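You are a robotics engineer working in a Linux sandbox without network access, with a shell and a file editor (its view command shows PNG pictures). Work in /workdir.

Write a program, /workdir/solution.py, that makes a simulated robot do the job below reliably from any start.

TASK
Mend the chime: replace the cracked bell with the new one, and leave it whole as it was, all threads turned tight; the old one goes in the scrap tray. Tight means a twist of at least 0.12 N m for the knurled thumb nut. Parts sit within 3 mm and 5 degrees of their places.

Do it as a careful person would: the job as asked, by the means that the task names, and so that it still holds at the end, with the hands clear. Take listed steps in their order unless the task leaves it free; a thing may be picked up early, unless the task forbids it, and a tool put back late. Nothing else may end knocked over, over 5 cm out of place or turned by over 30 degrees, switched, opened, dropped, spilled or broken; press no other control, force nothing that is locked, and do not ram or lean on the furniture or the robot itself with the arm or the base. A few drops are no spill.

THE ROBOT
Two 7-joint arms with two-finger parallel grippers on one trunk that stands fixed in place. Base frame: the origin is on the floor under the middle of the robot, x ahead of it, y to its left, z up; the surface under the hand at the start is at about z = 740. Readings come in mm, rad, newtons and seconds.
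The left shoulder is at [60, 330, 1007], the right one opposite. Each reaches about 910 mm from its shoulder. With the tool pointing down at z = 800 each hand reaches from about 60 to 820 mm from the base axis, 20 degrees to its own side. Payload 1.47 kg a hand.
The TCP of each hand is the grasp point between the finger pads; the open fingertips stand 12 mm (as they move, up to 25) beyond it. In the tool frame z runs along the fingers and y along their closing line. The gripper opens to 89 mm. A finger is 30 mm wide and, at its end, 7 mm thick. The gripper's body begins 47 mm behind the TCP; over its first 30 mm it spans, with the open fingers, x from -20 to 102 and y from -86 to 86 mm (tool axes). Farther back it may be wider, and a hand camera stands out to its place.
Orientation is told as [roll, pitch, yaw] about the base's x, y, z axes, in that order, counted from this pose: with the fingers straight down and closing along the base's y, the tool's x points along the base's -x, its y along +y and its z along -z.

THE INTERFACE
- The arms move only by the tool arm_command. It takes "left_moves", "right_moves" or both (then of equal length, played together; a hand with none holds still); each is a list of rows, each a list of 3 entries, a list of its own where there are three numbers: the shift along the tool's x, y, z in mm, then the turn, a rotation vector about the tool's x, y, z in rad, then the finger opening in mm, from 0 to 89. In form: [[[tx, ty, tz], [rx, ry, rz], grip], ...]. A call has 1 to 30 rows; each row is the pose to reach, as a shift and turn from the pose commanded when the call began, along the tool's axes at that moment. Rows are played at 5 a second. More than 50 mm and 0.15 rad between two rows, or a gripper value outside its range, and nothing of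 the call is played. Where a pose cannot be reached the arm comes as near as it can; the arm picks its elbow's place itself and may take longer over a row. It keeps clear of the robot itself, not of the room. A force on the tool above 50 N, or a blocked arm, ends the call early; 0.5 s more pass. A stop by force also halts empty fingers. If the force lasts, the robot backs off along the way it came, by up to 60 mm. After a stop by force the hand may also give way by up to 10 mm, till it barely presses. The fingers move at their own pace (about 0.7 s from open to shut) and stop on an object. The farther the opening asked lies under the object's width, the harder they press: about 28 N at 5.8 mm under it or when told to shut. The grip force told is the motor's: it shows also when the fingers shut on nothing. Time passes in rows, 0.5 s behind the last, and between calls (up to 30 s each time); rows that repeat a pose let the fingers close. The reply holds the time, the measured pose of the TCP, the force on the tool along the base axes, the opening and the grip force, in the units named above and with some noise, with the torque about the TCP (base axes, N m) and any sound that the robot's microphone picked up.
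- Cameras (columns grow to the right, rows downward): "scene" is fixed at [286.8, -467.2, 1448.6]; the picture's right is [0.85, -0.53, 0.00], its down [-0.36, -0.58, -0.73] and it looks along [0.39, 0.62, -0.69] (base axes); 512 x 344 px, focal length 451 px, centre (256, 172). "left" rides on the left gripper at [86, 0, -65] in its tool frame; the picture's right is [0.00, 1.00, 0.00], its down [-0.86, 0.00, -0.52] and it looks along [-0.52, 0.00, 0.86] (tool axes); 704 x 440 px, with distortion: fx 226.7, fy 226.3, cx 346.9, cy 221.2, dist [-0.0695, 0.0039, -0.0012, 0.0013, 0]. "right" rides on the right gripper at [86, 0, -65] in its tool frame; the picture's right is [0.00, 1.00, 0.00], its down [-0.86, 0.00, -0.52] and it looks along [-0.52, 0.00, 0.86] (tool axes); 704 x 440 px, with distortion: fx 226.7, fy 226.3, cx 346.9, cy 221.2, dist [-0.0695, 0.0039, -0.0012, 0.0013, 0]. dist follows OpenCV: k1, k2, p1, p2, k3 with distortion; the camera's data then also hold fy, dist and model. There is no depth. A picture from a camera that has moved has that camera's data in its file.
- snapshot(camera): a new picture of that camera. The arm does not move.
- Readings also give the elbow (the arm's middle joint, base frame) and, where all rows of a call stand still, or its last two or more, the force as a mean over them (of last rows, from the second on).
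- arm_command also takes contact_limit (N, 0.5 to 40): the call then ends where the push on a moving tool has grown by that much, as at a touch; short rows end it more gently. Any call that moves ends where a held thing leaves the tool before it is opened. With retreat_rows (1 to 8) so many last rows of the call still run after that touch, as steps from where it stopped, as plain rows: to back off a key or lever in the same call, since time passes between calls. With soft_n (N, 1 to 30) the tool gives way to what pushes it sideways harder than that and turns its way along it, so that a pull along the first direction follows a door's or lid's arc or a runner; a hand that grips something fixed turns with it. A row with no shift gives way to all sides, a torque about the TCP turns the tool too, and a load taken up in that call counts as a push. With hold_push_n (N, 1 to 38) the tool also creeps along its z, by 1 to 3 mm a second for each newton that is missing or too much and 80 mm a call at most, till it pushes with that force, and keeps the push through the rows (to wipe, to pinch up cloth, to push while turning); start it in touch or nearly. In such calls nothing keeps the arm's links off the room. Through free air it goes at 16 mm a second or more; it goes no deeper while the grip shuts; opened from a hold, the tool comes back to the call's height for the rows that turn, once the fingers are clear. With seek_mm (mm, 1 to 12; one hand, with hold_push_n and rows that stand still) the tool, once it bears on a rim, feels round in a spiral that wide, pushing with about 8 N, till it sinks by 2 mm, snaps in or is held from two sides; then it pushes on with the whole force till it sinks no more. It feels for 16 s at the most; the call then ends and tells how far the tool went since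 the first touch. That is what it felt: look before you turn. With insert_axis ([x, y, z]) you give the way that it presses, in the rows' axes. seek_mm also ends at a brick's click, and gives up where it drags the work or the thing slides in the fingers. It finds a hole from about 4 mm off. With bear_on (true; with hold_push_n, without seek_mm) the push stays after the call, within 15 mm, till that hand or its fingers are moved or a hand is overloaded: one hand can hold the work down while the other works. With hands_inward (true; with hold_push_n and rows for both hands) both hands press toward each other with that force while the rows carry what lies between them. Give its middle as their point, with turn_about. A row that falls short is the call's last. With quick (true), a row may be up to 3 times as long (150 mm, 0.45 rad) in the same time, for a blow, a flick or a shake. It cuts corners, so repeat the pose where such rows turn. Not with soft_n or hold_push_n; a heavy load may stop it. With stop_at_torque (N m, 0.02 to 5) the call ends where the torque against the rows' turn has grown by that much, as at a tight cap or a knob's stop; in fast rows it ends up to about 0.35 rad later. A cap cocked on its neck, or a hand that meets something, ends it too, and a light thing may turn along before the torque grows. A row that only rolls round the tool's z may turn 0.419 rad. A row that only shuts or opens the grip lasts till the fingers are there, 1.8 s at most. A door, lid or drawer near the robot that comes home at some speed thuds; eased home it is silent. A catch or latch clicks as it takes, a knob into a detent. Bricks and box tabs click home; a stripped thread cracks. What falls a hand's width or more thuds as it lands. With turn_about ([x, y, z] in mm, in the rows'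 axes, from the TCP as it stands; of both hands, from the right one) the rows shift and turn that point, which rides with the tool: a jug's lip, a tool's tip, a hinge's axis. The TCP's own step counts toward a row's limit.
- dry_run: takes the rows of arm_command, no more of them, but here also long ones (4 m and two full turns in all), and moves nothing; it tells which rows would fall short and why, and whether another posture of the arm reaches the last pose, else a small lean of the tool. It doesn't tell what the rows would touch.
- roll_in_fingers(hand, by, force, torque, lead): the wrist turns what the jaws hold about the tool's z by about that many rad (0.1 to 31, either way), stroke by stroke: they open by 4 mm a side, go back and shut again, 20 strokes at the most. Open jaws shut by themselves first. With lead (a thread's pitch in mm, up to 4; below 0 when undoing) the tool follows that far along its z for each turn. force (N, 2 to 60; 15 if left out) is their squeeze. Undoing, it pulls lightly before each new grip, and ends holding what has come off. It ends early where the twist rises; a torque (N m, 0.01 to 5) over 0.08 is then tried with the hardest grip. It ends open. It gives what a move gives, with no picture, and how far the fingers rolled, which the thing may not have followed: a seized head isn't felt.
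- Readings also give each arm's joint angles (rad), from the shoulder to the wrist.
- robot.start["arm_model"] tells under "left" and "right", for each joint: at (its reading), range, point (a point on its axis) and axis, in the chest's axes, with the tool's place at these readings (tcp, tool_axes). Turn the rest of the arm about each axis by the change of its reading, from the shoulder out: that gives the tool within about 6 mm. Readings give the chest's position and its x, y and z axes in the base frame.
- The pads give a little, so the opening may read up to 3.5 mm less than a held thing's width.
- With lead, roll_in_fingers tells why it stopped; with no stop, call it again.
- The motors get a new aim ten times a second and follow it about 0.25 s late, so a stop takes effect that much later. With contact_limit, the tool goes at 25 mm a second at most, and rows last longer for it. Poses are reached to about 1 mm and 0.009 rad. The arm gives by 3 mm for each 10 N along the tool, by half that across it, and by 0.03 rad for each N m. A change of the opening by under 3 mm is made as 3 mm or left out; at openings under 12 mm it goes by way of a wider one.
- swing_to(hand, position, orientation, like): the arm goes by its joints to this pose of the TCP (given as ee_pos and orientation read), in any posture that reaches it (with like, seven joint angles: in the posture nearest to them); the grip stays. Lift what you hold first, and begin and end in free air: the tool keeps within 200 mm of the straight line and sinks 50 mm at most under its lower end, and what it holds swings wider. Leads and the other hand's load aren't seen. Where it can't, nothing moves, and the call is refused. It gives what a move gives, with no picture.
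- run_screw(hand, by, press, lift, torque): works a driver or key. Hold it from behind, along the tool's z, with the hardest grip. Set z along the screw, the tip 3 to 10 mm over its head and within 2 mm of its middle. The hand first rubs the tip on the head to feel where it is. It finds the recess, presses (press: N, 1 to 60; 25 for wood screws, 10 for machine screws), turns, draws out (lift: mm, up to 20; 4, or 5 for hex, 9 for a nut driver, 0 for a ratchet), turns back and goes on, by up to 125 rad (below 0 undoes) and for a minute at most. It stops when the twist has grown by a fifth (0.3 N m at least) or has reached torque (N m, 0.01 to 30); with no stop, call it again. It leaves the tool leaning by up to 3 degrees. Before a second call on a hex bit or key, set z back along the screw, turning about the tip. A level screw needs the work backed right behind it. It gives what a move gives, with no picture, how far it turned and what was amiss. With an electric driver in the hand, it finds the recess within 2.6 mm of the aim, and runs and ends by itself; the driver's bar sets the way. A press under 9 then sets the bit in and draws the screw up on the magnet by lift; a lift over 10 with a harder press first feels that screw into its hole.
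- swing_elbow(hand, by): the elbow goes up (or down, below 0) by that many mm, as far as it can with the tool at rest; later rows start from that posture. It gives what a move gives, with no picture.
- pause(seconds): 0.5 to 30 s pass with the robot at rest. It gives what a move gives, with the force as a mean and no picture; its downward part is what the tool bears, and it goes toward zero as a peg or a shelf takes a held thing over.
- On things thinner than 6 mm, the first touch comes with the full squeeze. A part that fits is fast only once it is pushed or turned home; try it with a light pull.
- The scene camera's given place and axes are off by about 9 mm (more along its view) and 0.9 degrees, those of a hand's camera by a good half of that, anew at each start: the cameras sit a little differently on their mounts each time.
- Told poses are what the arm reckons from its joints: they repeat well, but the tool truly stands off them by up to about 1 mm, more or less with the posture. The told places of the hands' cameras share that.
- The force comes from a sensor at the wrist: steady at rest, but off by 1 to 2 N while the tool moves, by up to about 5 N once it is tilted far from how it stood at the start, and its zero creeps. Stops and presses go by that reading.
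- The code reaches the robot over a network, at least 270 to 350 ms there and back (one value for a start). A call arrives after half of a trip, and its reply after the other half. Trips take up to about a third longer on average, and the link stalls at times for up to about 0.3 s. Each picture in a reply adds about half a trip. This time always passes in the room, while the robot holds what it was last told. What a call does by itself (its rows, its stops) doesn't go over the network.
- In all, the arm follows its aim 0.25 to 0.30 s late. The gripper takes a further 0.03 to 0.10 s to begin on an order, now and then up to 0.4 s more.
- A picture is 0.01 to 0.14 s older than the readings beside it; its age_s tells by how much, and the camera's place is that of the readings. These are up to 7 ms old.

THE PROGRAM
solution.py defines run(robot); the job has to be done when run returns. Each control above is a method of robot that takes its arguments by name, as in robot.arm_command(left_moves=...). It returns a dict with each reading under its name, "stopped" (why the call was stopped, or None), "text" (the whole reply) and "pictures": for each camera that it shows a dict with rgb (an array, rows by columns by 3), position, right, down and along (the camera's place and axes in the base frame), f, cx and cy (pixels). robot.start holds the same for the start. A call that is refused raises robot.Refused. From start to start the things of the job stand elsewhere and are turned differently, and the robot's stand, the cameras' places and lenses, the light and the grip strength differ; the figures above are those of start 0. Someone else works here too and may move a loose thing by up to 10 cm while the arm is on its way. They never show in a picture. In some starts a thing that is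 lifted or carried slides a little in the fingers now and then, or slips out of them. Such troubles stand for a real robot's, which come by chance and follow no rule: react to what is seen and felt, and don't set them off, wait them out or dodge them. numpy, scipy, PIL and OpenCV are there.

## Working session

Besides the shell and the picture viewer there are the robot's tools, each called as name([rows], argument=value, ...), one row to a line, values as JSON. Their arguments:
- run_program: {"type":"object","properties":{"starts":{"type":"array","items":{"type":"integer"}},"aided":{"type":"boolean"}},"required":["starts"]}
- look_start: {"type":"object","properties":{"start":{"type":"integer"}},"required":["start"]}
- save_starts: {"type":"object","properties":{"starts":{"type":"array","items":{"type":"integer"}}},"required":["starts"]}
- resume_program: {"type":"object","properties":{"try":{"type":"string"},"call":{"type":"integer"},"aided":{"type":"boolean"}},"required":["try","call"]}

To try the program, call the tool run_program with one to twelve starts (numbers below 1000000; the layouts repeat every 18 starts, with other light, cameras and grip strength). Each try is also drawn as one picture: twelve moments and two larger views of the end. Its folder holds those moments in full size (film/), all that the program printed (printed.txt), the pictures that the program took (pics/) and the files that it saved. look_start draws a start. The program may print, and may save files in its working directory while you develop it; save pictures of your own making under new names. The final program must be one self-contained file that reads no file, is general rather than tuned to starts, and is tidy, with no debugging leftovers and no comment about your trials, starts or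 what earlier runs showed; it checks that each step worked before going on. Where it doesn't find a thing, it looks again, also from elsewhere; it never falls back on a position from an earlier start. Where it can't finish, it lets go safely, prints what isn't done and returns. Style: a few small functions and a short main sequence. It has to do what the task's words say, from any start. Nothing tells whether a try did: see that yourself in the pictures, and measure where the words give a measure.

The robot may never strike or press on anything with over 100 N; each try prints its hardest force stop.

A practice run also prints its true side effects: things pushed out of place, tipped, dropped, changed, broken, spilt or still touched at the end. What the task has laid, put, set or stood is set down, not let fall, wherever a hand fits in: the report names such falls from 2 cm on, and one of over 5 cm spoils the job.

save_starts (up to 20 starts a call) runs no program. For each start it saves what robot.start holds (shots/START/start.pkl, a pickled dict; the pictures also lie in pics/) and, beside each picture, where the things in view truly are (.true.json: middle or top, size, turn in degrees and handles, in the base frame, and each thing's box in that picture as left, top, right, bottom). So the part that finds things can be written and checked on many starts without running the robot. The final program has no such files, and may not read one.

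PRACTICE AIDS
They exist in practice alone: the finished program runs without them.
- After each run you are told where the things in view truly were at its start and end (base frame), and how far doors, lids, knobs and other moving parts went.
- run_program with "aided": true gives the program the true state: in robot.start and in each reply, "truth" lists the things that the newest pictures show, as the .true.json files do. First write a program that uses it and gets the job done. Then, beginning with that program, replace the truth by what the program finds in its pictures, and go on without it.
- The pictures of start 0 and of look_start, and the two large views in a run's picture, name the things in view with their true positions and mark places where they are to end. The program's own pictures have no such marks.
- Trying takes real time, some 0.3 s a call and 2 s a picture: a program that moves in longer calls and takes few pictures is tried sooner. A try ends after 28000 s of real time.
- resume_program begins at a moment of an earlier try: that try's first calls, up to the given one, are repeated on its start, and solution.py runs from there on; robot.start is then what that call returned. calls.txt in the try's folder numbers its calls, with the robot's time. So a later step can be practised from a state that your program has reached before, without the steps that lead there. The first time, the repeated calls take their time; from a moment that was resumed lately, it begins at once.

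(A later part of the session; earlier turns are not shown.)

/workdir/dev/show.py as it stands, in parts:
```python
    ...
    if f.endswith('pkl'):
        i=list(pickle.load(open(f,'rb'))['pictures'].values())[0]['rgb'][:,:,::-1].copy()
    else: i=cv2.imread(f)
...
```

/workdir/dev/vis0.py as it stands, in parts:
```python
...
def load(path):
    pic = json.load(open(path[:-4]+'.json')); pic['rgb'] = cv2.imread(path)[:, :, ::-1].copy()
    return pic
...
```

View /workdir/v/a.png

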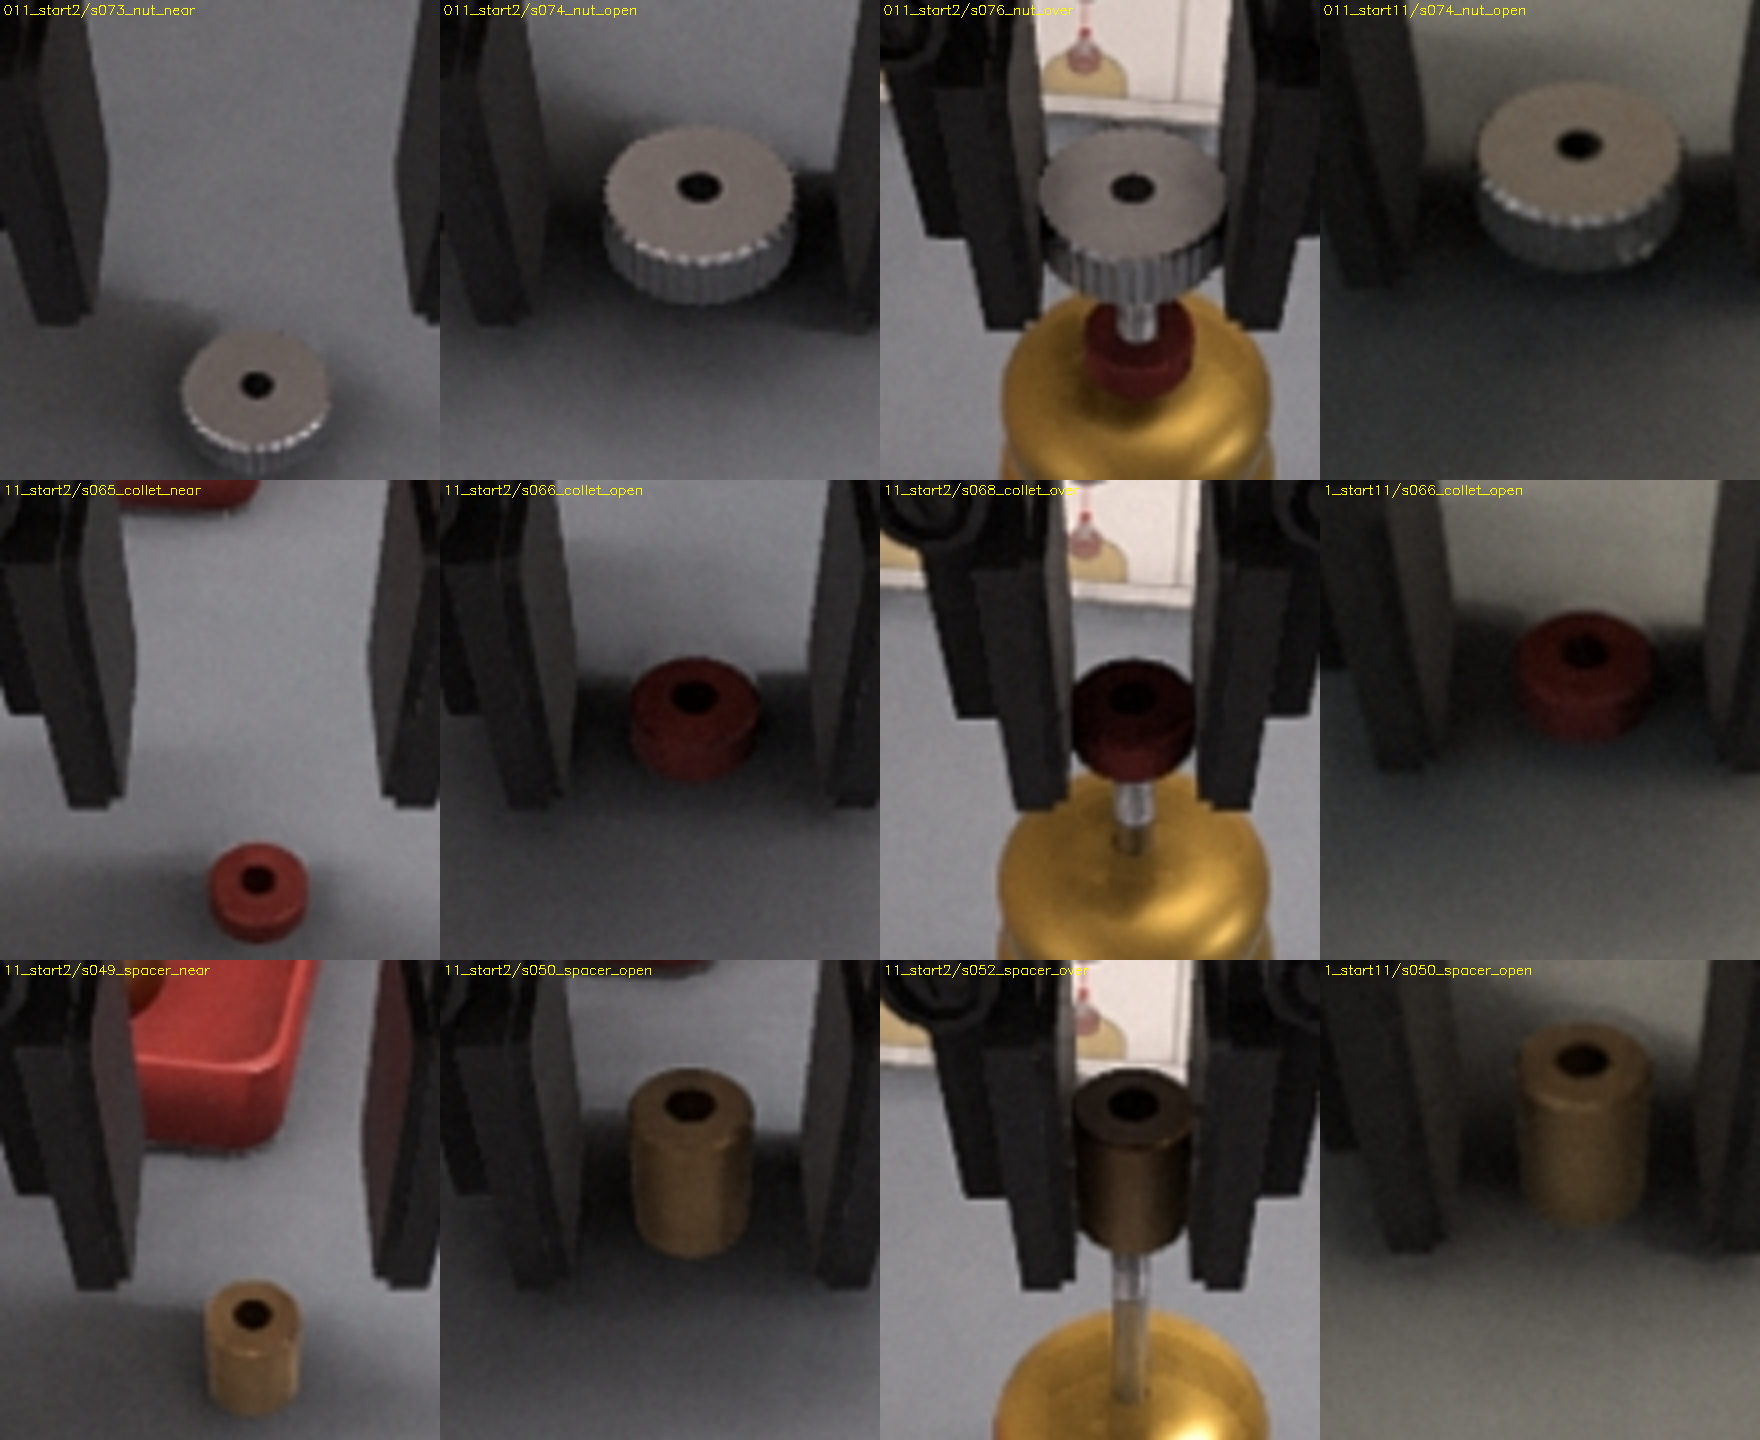

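```bash
cd /workdir; cat > dev/vis1.py <<'EOF'
import cv2
import numpy as np
from scipy.spatial.transform import Rotation

UP = np.array([0.0, 0.0, 1.0])
ROUND = np.exp(2j * np.pi * np.arange(48) / 48)


def turn(vector):
    return Rotation.from_rotvec(vector).as_matrix()


def lathe(profile, z=0.0):
    """Points on a solid of revolution, from (radius, height) pairs."""
    return np.array([[r * c.real, r * c.imag, z + h] for r, h in profile for c in ROUND])


DOME = [(1, 0), (1, .3), (.96, .5), (.86, .7), (.68, .87), (.45, .97), (.25, 1)]


def dome(width, height, z=0.0):
    return lathe(np.array(DOME) * [width / 2, height], z)


def drum(width, height, z=0.0):
    return lathe([(width / 2, 0), (width / 2, height)], z)


class View:
    """One picture with its lens, and its camera's place corrected by a mounting error."""

    def __init__(self, picture, mount=np.zeros(6)):
        self.picture = picture
        self.rgb = cv2.GaussianBlur(np.float32(picture["rgb"]), (0, 0), 0.6)
        self.lens = np.array([[picture["f"], 0, picture["cx"]], [0, picture["fy"], picture["cy"]], [0, 0, 1]])
        self.dist = np.array(picture["dist"], float)
        self.mount(mount)

    def mount(self, error):
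        axes = np.array([self.picture[k] for k in ("right", "down", "along")], float).T
        self.place = self.picture["position"] + axes @ error[:3]
        self.axes = axes @ turn(error[3:])

    def pixels(self, points):
        c = (points - self.place) @ self.axes
        x, y = (np.clip(c[..., k] / np.maximum(c[..., 2], 1), -2.5, 2.5) for k in (0, 1))
        k1, k2, p1, p2, k3 = self.dist
        rr = x * x + y * y
        gain = 1 + rr * (k1 + rr * (k2 + rr * k3))
        u = x * gain + 2 * p1 * x * y + p2 * (rr + 2 * x * x)
        v = y * gain + 2 * p2 * x * y + p1 * (rr + 2 * y * y)
        return np.stack([u, v], -1) * self.lens.diagonal()[:2] + self.lens[:2, 2]

    def colours(self, pixels):
        return cv2.remap(self.rgb, np.float32(pixels), None, cv2.INTER_LINEAR, borderMode=cv2.BORDER_REPLICATE)

    def outline(self, solids):
        """Points, pixels and outward normals along what shows of the solids' outlines (nearest solid first)."""
        found, nearer = [], []
        for points in solids:
            uv = self.pixels(points)
            hull = cv2.convexHull(np.float32(uv), returnPoints=False)[:, 0]
            hull = np.r_[hull, hull[0]]
            way = np.r_[0, np.cumsum(np.linalg.norm(np.diff(uv[hull], axis=0), axis=1))]
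            at = np.linspace(0, way[-1], max(20, int(way[-1] / 2.5)), endpoint=False)
            rim = np.stack([np.interp(at, way, points[hull, k]) for k in range(3)], -1)
            uv = self.pixels(rim)
            normals = (np.roll(uv, -1, 0) - np.roll(uv, 1, 0))[:, ::-1] * [1, -1]
            normals /= np.linalg.norm(normals, axis=1, keepdims=True) + 1e-9
            shows = np.array([all(cv2.pointPolygonTest(n, tuple(p), True) < -2 for n in nearer) for p in uv])
            nearer.append(np.float32(uv))
            found.append((rim[shows], uv[shows], normals[shows]))
        return [np.concatenate(column) for column in zip(*found)]

    def edges(self, uv, normals, reach):
        """Offset along each normal to the best edge within reach, and that edge's strength."""
        steps = np.arange(-reach - 1, reach + 1.01, 0.25)
        line = self.colours(uv[:, None] + normals[:, None] * steps[:, None])
        slope = np.linalg.norm(line[:, 4:] - line[:, :-4], axis=-1)
        steps = steps[2:-2]
        peaks = np.pad((slope[:, 1:-1] >= slope[:, :-2]) & (slope[:, 1:-1] > slope[:, 2:]), [(0, 0), (1, 1)])
        best = np.argmax(peaks * np.sqrt(slope) * np.exp(-(steps / reach) ** 2), axis=1)
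        weight = np.exp(-((steps - steps[best, None]) / 0.85) ** 2) * slope ** 2 + 1e-9
        return weight @ steps / weight.sum(1), (slope * peaks)[np.arange(len(uv)), best]


def fit(views, solids, guess, spread, reaches=(6, 4, 3, 2, 2), keep=None):
    """Move [place, tilt, camera mount] within its spread until the solids' outlines lie on the pictures' edges."""
    guess, spread = np.array(guess, float), np.array(spread, float)
    free, x = np.flatnonzero(spread), guess.copy()

    def misses(x, matches):
        axes, out = turn(x[3:6]), []
        for view, rim, target, normals in matches:
            view.mount(x[6:])
            out.append(np.sum((view.pixels(rim @ axes.T + x[:3]) - target) * normals, axis=1))
        return np.concatenate(out)

    for reach in reaches:
        axes, matches, strength = turn(x[3:6]), [], []
        for view in views:
            view.mount(x[6:])
            rim, uv, normals = view.outline([s @ axes.T + x[:3] for s in solids])
            use = slice(None) if keep is None else keep(rim)
            offsets, strong = view.edges(uv[use], normals[use], reach)
            matches.append((view, (rim[use] - x[:3]) @ axes, uv[use] + normals[use] * offsets[:, None], normals[use]))
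            strength.append(strong)
        strength = np.concatenate(strength)
        miss = misses(x, matches)
        slopes = np.array([misses(x + np.eye(12)[k] * spread * 1e-3, matches) - miss for k in free]).T * 1e3
        step = np.zeros(len(free))
        for _ in range(8):
            weight = np.minimum(strength / 12, 1) / (1 + ((miss + slopes @ step) * 4 / reach) ** 2)
            step = -np.linalg.solve(slopes.T * weight @ slopes + np.eye(len(free)),
                                    slopes.T * weight @ miss + (x - guess)[free] / spread[free])
        x[free] += step * spread[free]
    fit.last = misses(x, matches), strength, matches
    return x, np.mean((np.abs(misses(x, matches)) < 0.8) & (strength > 3))
EOF
cat > dev/util.py <<'EOF'
import pickle, glob, cv2, numpy as np, json
def pk(path): return pickle.load(open(path,'rb'))
def pic(path): return list(pk(path)['pictures'].values())[0]
def one(run,name): return sorted(glob.glob(f'/workdir/runs/{run}/s*_{name}.pkl'))
def draw(view, items, box=None, sc=4, text=''):
    if box is None:
        a = np.vstack([i[0] for i in items]); box = np.r_[a.min(0)-12, a.max(0)+12].astype(int).clip(0, None)
    box=np.array(box)
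    im = cv2.resize(np.ascontiguousarray(view.picture['rgb'][box[1]:box[3], box[0]:box[2], ::-1]), None, fx=sc, fy=sc, interpolation=cv2.INTER_CUBIC)
    for q, col in items:
        for u in q: cv2.circle(im, tuple(int(v) for v in np.round(((u-box[:2]+0.5)*sc-0.5)*16)), 16, col, -1, cv2.LINE_AA, 4)
    im=cv2.rotate(im, cv2.ROTATE_180); cv2.putText(im,text,(2,12),0,0.42,(0,255,255),1)
    return im
def sheet(ims, cols=4, path='/workdir/v/a.png'):
    H = max(i.shape[0] for i in ims); W = max(i.shape[1] for i in ims)
    ims = [cv2.copyMakeBorder(i, 0, H-i.shape[0], 0, W-i.shape[1], 0) for i in ims]
    while len(ims) % cols: ims.append(ims[0]*0)
    cv2.imwrite(path, np.vstack([np.hstack(ims[k:k+cols]) for k in range(0, len(ims), cols)]))
def truth(path,name):
    c=[t for t in pk(path)['truth'] if name in t['name']]
    p=np.array(pk(path)['reading'].get('left_ee_pos'))
    c.sort(key=lambda t: np.linalg.norm(np.array(t.get('centre',t.get('top')))-p))
    return c[0] if c else None
np.set_printoptions(precision=2,suppress=True,linewidth=170)
EOF
cat > dev/t3.py <<'EOF'
from vis1 import *
import vis1
from util import *
import time
def stack(): return [drum(26,9,151),drum(18,8,139),dome(48,19,120),dome(55,21,95),dome(62,23,70),dome(69,25.5,44.5),dome(76,28,19),drum(110,12)]
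RUNS={'011_start1':(670,-10),'011_start2':(620,40),'011_start9':(720,90),'011_start11':(670,90)}
MS=[4,4,4,.01,.01,.01]
def cal(run):
    views=[View(pic(f)) for f in one(run,'cal?')+one(run,'survey')]
    return fit(views,stack(),[*RUNS[run],740]+[0]*9,[10,10,0,0,0,0]+MS,(10,7,5,3,2,2))
if __name__=='__main__':
  M={}
  for run in RUNS:
    t=time.process_time(); x,q=cal(run); M[run]=x
    print(run,x[:2]-RUNS[run],x[6:9],np.degrees(x[9:]),round(q,2),time.process_time()-t)
  pickle.dump(M,open('mounts.pkl','wb'))
  ims=[]
  for run in ['011_start2','011_start11']:
   for key,name,shape in [('new','new',[drum(7,0,21),dome(55,21)]),('small','smallest',[drum(7,0,19),dome(48,19)])]:
    fs=one(run,key+'_near')+one(run,key+'_open')+one(run,key+'_high'); views=[View(pic(f)) for f in fs]
    c=truth(fs[1],name)['centre']
    x,q=fit(views,shape,np.r_[c[:2],740,0,0,0,M[run][6:]],[5,5,3]+[0]*9)
    print(run,key,x[:3]-[*c[:2],740],q)
    for v in views[:2]: ims.append(draw(v,[(v.outline([s+x[:3] for s in shape])[1],(0,255,0))],sc=4))
  sheet(ims)
EOF
cd dev; OMP_NUM_THREADS=1 python t3.py
```

```text
011_start1 [-0.6   0.29] [-4.62  0.01 -5.27] [-1.09 -0.11  0.58] 0.81 0.29560082099999996
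011_start2 [-0.58 -0.98] [-0.06 -1.95 -8.81] [-0.42 -0.27  0.28] 0.8 0.281476104
011_start9 [ 0.95 -0.68] [ 2.86 -3.03 -2.34] [-0.33  0.5  -0.15] 0.77 0.2886869729999999
011_start11 [0.6  0.76] [-0.85 -4.64  0.57] [-0.21  0.36 -0.12] 0.76 0.29886243300000004
011_start2 new [-2.2  -1.17  3.05] 0.6012461059190031
011_start2 small [-2.5  -1.14  3.09] 0.76
011_start11 new [ 0.71 -0.62  2.28] 0.7365439093484419
011_start11 small [-0.96 -0.02  2.97] 0.7047619047619048
```

View /workdir/v/a.png

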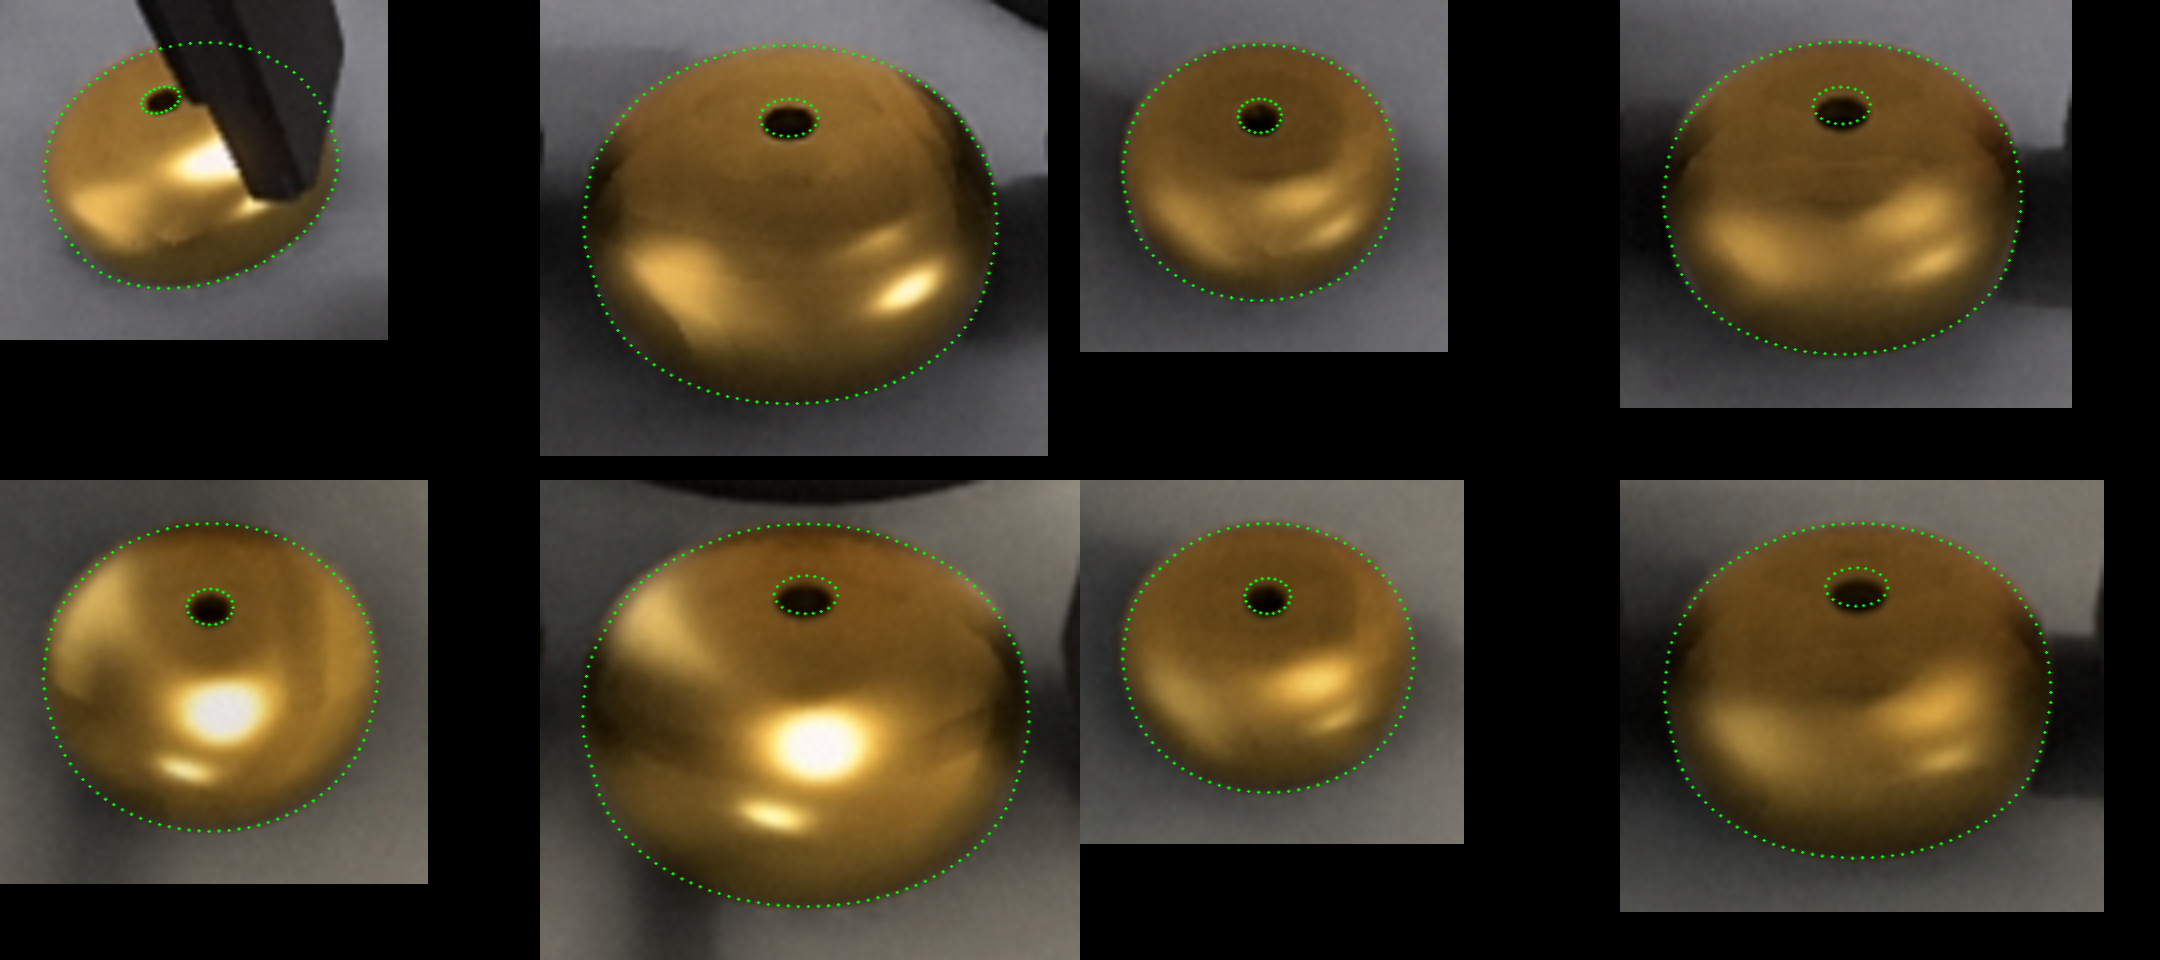

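```bash
cd /workdir/dev; cat > t4.py <<'EOF'
from vis1 import *
import vis1, t3
from util import *
from scipy.optimize import least_squares
M=pk('mounts.pkl')
RUNS=t3.RUNS
data=[]
for run in RUNS:
    data.append((run,'stack',[View(pic(f)) for f in one(run,'cal?')+one(run,'survey')],np.r_[M[run][:2],740]))
    for key,name in [('new','new'),('small','smallest')]:
        fs=one(run,key+'_open')+one(run,key+'_high')+one(run,key+'_near')+(one(run,key+'_left'))
        fs=[f for f in fs if 'left' in pk(f)['pictures']]
        if run=='011_start1' and key=='new': continue
        c=truth(one(run,key+'_open')[-1],name)['centre']
        fs=[f for f in fs if truth(f,name) and np.allclose(truth(f,name)['centre'],c,atol=1.1)]
        data.append((run,key,[View(pic(f)) for f in fs],np.r_[np.array(c[:2])+M[run][:2]-RUNS[run],740]))
T=np.radians([0,8,18,30,42,54,64,73,81,90])
def shape(key,p):
    a,b,hz,hr,dr,nb,nr,br,bh=p[:9]
    prof=np.c_[np.cos(T).clip(1e-9)**(2/a),np.sin(T)**(2/b)]
    d=lambda w,h,z=0: lathe(prof*[w/2+dr,h],z)
    if key=='stack': return [drum(nr*2,nb,160-nb),drum(18,8,139),d(48,19,120),d(55,21,95),d(62,23,70),d(69,25.5,44.5),d(76,28,19),drum(2*br,bh)]
    w,h=dict(new=(55,21),small=(48,19))[key]
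    return [drum(2*hr,0,h+hz),d(w,h)]
runs=list(RUNS)
p=np.r_[2.5,2.5,0,3.3,0,9,13,55,12, np.concatenate([np.r_[M[r][6:9],M[r][9:]*100,0] for r in runs]), np.concatenate([d[3][:2] for d in data])]
def unpack(p,i):
    run=data[i][0]; m=p[9+7*runs.index(run):][:7]; xy=p[9+7*len(runs)+2*i:][:2]
    return np.r_[m[:3],m[3:6]/100], np.r_[xy,740+m[6]*(data[i][1]!='stack')*0]
for reach in (5,3,2,2,1.5):
    obs=[]
    for i,(run,key,views,_) in enumerate(data):
        m,c=unpack(p,i); S=[s+c for s in shape(key,p)]; A=np.vstack(S)
        for v in views:
            v.mount(m); rim,uv,n=v.outline(S); off,g=v.edges(uv,n,reach)
            D=np.linalg.norm(rim[:,None]-A[None],axis=2); idx=D.argmin(1)
            obs.append((i,v,idx,rim-A[idx],uv+n*off[:,None],n,np.sqrt(np.minimum(g/12,1))))
    def res(p):
        r=[]; cache={}
        for i,v,idx,d,t,n,w in obs:
            if i not in cache:
                m,c=unpack(p,i); cache[i]=m,np.vstack(shape(data[i][1],p))+c
            m,A=cache[i]; v.mount(m); r.append(((v.pixels(A[idx]+d)-t)*n).sum(1)*w)
        return np.r_[np.concatenate(r),p[9:9+7*len(runs)]*0.05]
    s=least_squares(res,p,loss='cauchy',f_scale=reach/5,max_nfev=8); p=s.x
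    print(p[:9],np.median(abs(s.fun)))
for i,d in enumerate(data):
    m,c=unpack(p,i); print(d[0],d[1],len(d[2]),c-d[3],m[:3],np.degrees(m[3:]))
pickle.dump(p,open('prof.pkl','wb'))
ims=[]
for i,(run,key,views,_) in enumerate(data):
    if run in('011_start2','011_start11'):
        m,c=unpack(p,i); v=views[0]; v.mount(m); ims.append(draw(v,[(v.outline([s+c for s in shape(key,p)])[1],(0,255,0))],sc=4))
sheet(ims,3)
EOF
OMP_NUM_THREADS=1 python t4.py
```

```text
[ 2.8   3.86 -0.01  3.08  0.15  9.38 12.62 55.16  8.04] 0.2965263382117209
[ 2.7   4.11 -0.07  3.08  0.08  9.74 12.4  55.05  8.1 ] 0.2601699641698238
[ 2.58  4.14 -0.18  3.07  0.07 10.12 12.2  55.    8.1 ] 0.24132650187047994
[ 2.5   4.16 -0.24  3.07  0.05 10.37 12.06 54.97  8.07] 0.23856326332788041
[ 2.46  4.15 -0.27  3.08  0.06 10.52 11.97 54.96  8.04] 0.2283068558563071
011_start1 stack 8 [-0.03 -0.01  0.  ] [-4.68  0.36 -3.84] [-0.89 -0.08  0.44]
011_start1 small 4 [0.45 0.3  0.  ] [-4.68  0.36 -3.84] [-0.89 -0.08  0.44]
011_start2 stack 8 [-0.   -0.07  0.  ] [-0.38 -1.36 -7.04] [-0.14 -0.17  0.09]
011_start2 new 2 [0.16 0.22 0.  ] [-0.38 -1.36 -7.04] [-0.14 -0.17  0.09]
011_start2 small 4 [-0.49  0.4   0.  ] [-0.38 -1.36 -7.04] [-0.14 -0.17  0.09]
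011_start9 stack 8 [ 0.02 -0.05  0.  ] [ 2.8  -2.92 -1.62] [-0.26  0.51 -0.12]
011_start9 new 3 [-0.03  0.32  0.  ] [ 2.8  -2.92 -1.62] [-0.26  0.51 -0.12]
011_start9 small 4 [ 0.12 -0.05  0.  ] [ 2.8  -2.92 -1.62] [-0.26  0.51 -0.12]
011_start11 stack 8 [-0.02 -0.05  0.  ] [-0.98 -4.42  1.8 ] [-0.07  0.41 -0.25]
011_start11 new 3 [ 0.07 -0.2   0.  ] [-0.98 -4.42  1.8 ] [-0.07  0.41 -0.25]
011_start11 small 4 [-0.21  0.11  0.  ] [-0.98 -4.42  1.8 ] [-0.07  0.41 -0.25]
```

View /workdir/v/a.png

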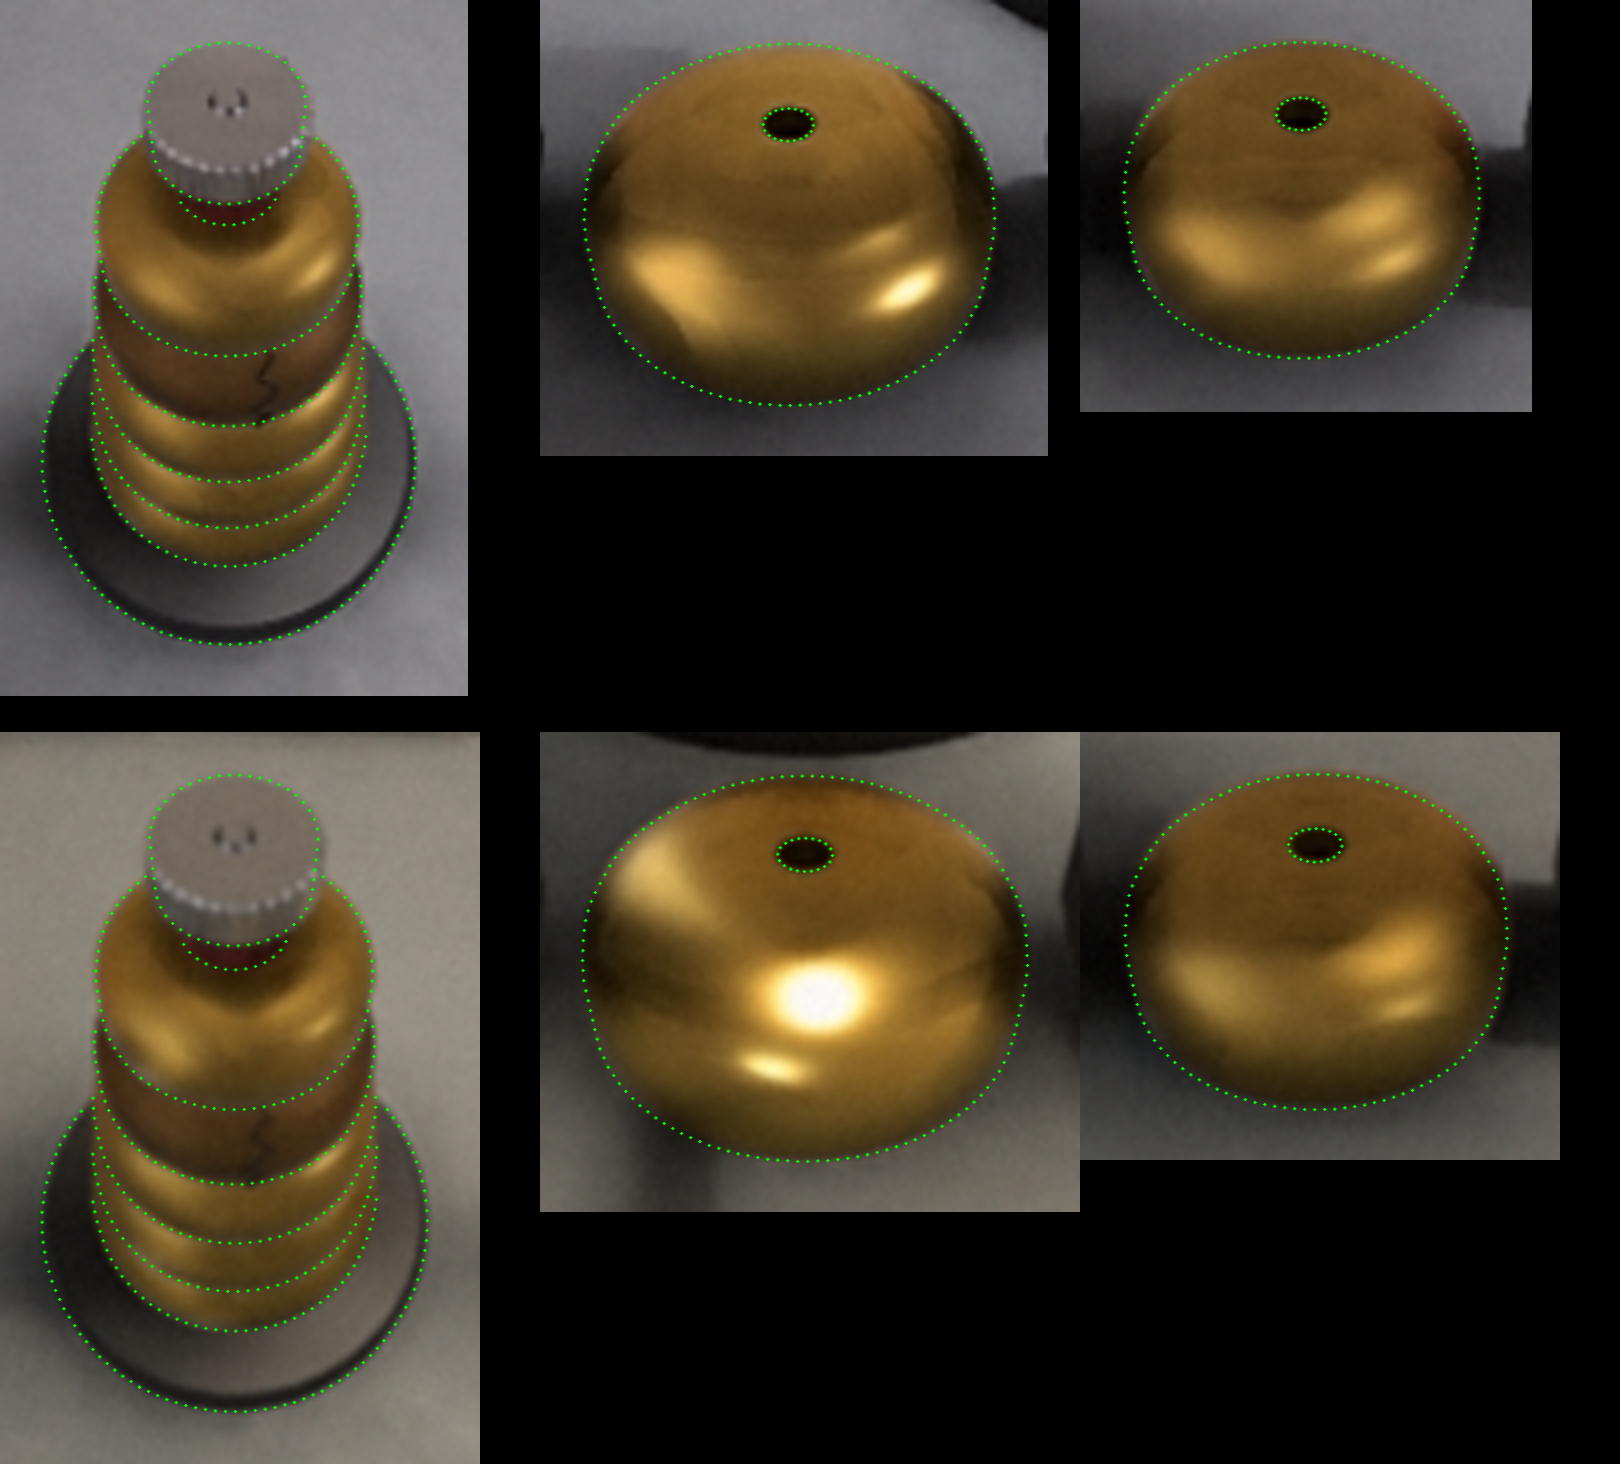

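```bash
cd /workdir/dev; cat > t5.py <<'EOF'
from vis1 import *
import vis1, t3
from util import *
from scipy.optimize import least_squares
M=pk('mounts.pkl'); P0=pk('prof.pkl')
RUNS=t3.RUNS
data=[]
for run in RUNS:
    data.append((run,'stack',[View(pic(f)) for f in one(run,'cal?')+one(run,'survey')],np.r_[M[run][:2],740]))
    for key,name in [('new','new'),('small','smallest'),('nut','nut'),('collet','collet'),('spacer','spacer')]:
        fs=one(run,key+'_open')+one(run,key+'_high')+one(run,key+'_near')+(one(run,key+'_left'))
        fs=[f for f in fs if 'left' in pk(f)['pictures']]
        if run=='011_start1' and key in('new','spacer'): continue
        c=truth(one(run,key+'_open')[-1],name)['centre']
        fs=[f for f in fs if truth(f,name) and np.allclose(truth(f,name)['centre'],c,atol=1.1)]
        data.append((run,key,[View(pic(f)) for f in fs],np.r_[np.array(c[:2])+M[run][:2]-RUNS[run],740]))
T=np.radians([0,8,18,30,42,54,64,73,81,90])
names='a b hz hr bh nr nz0 nc ntop nhr nseat cr cc ch chr sr sc sh shr'.split()
init=[2.5,4.1,-.2,3.1,8, 13,4,.7,13,3,147, 9,.5,8,3.3, 8,.5,20,3.3]
N=len(init)
def shape(key,p):
    a,b,hz,hr,bh,nr,nz0,nc,ntop,nhr,nseat,cr,cc,ch,chr_,sr,sc,sh,shr=p[:N]
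    prof=np.c_[np.cos(T).clip(1e-9)**(2/a),np.sin(T)**(2/b)]
    d=lambda w,h,z=0: lathe(prof*[w/2,h],z)
    cy=lambda r,c,z0,z1,z=0: lathe([(r-c,z0),(r,z0+c),(r,z1-c),(r-c,z1)],z)
    if key=='stack': return [cy(nr,nc,nz0,ntop,nseat),cy(cr,cc,0,ch,139),d(48,19,120),d(55,21,95),d(62,23,70),d(69,25.5,44.5),d(76,28,19),drum(110,bh)]
    if key=='nut': return [drum(2*nhr,0,ntop),cy(nr,nc,nz0,ntop)]
    if key=='collet': return [drum(2*chr_,0,ch),cy(cr,cc,0,ch)]
    if key=='spacer': return [drum(2*shr,0,sh),cy(sr,sc,0,sh)]
    w,h=dict(new=(55,21),small=(48,19))[key]
    return [drum(2*hr,0,h+hz),d(w,h)]
runs=list(RUNS)
p=np.r_[init, P0[9:9+28], np.concatenate([d[3][:2] for d in data])]
def unpack(p,i):
    run=data[i][0]; m=p[N+7*runs.index(run):][:7]; xy=p[N+7*len(runs)+2*i:][:2]
    return np.r_[m[:3],m[3:6]/100], np.r_[xy,740]
for reach in (4,3,2,2,1.5):
    obs=[]
    for i,(run,key,views,_) in enumerate(data):
        m,c=unpack(p,i); S=[s+c for s in shape(key,p)]; A=np.vstack(S)
        for v in views:
            v.mount(m); rim,uv,n=v.outline(S); off,g=v.edges(uv,n,reach)
            D=np.linalg.norm(rim[:,None]-A[None],axis=2); idx=D.argmin(1)
            obs.append((i,v,idx,rim-A[idx],uv+n*off[:,None],n,np.sqrt(np.minimum(g/12,1))))
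    def res(p):
        r=[]; cache={}
        for i,v,idx,d,t,n,w in obs:
            if i not in cache:
                m,c=unpack(p,i); cache[i]=m,np.vstack(shape(data[i][1],p))+c
            m,A=cache[i]; v.mount(m); r.append(((v.pixels(A[idx]+d)-t)*n).sum(1)*w)
        return np.r_[np.concatenate(r),p[N:N+7*len(runs)]*0.05]
    s=least_squares(res,p,loss='cauchy',f_scale=reach/5,max_nfev=6); p=s.x
print(dict(zip(names,np.round(p[:N],2).tolist())),np.median(abs(s.fun)))
for i,d in enumerate(data):
    m,c=unpack(p,i); print(d[0],d[1],len(d[2]),(c-d[3])[:2],m[:3] if d[1]=='stack' else '')
pickle.dump(p,open('prof2.pkl','wb'))
ims=[]
for i,(run,key,views,_) in enumerate(data):
    if run in('011_start2','011_start9') and key in ('nut','collet','spacer'):
        m,c=unpack(p,i)
        for v in views[:3:2]: v.mount(m); ims.append(draw(v,[(v.outline([s+c for s in shape(key,p)])[1],(0,255,0))],sc=4))
sheet(ims,6)
EOF
OMP_NUM_THREADS=1 python t5.py
```

```text
{'a': 2.27, 'b': 4.25, 'hz': -0.36, 'hr': 3.06, 'bh': 7.61, 'nr': 13.01, 'nz0': 3.75, 'nc': 0.92, 'ntop': 13.0, 'nhr': 2.65, 'nseat': 146.41, 'cr': 8.91, 'cc': 0.27, 'ch': 7.22, 'chr': 3.01, 'sr': 8.06, 'sc': 0.78, 'sh': 19.92, 'shr': 3.03} 0.22338199805008696
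011_start1 stack 8 [-0.04 -0.  ] [-4.7   0.55 -3.53]
011_start1 small 4 [0.47 0.31] 
011_start1 nut 4 [0.25 0.54] 
011_start1 collet 4 [ 0.1  -0.38] 
011_start2 stack 8 [-0.02 -0.06] [-0.41 -1.19 -6.72]
011_start2 new 2 [0.13 0.18] 
011_start2 small 4 [-0.48  0.39] 
011_start2 nut 4 [ 0.21 -0.68] 
011_start2 collet 4 [ 0.51 -0.48] 
011_start2 spacer 4 [0.02 0.08] 
011_start9 stack 8 [ 0.01 -0.05] [ 2.81 -2.81 -1.31]
011_start9 new 3 [-0.05  0.33] 
011_start9 small 4 [ 0.1  -0.04] 
011_start9 nut 4 [-0.58 -0.1 ] 
011_start9 collet 4 [-0.18  0.09] 
011_start9 spacer 4 [ 0.3  -0.35] 
011_start11 stack 8 [-0.04 -0.06] [-1.1  -4.21  2.2 ]
011_start11 new 3 [ 0.05 -0.24] 
011_start11 small 4 [-0.24  0.13] 
011_start11 nut 4 [-0.4  -0.27] 
011_start11 collet 4 [ 0.32 -0.23] 
011_start11 spacer 4 [-0.55 -0.17] 
```

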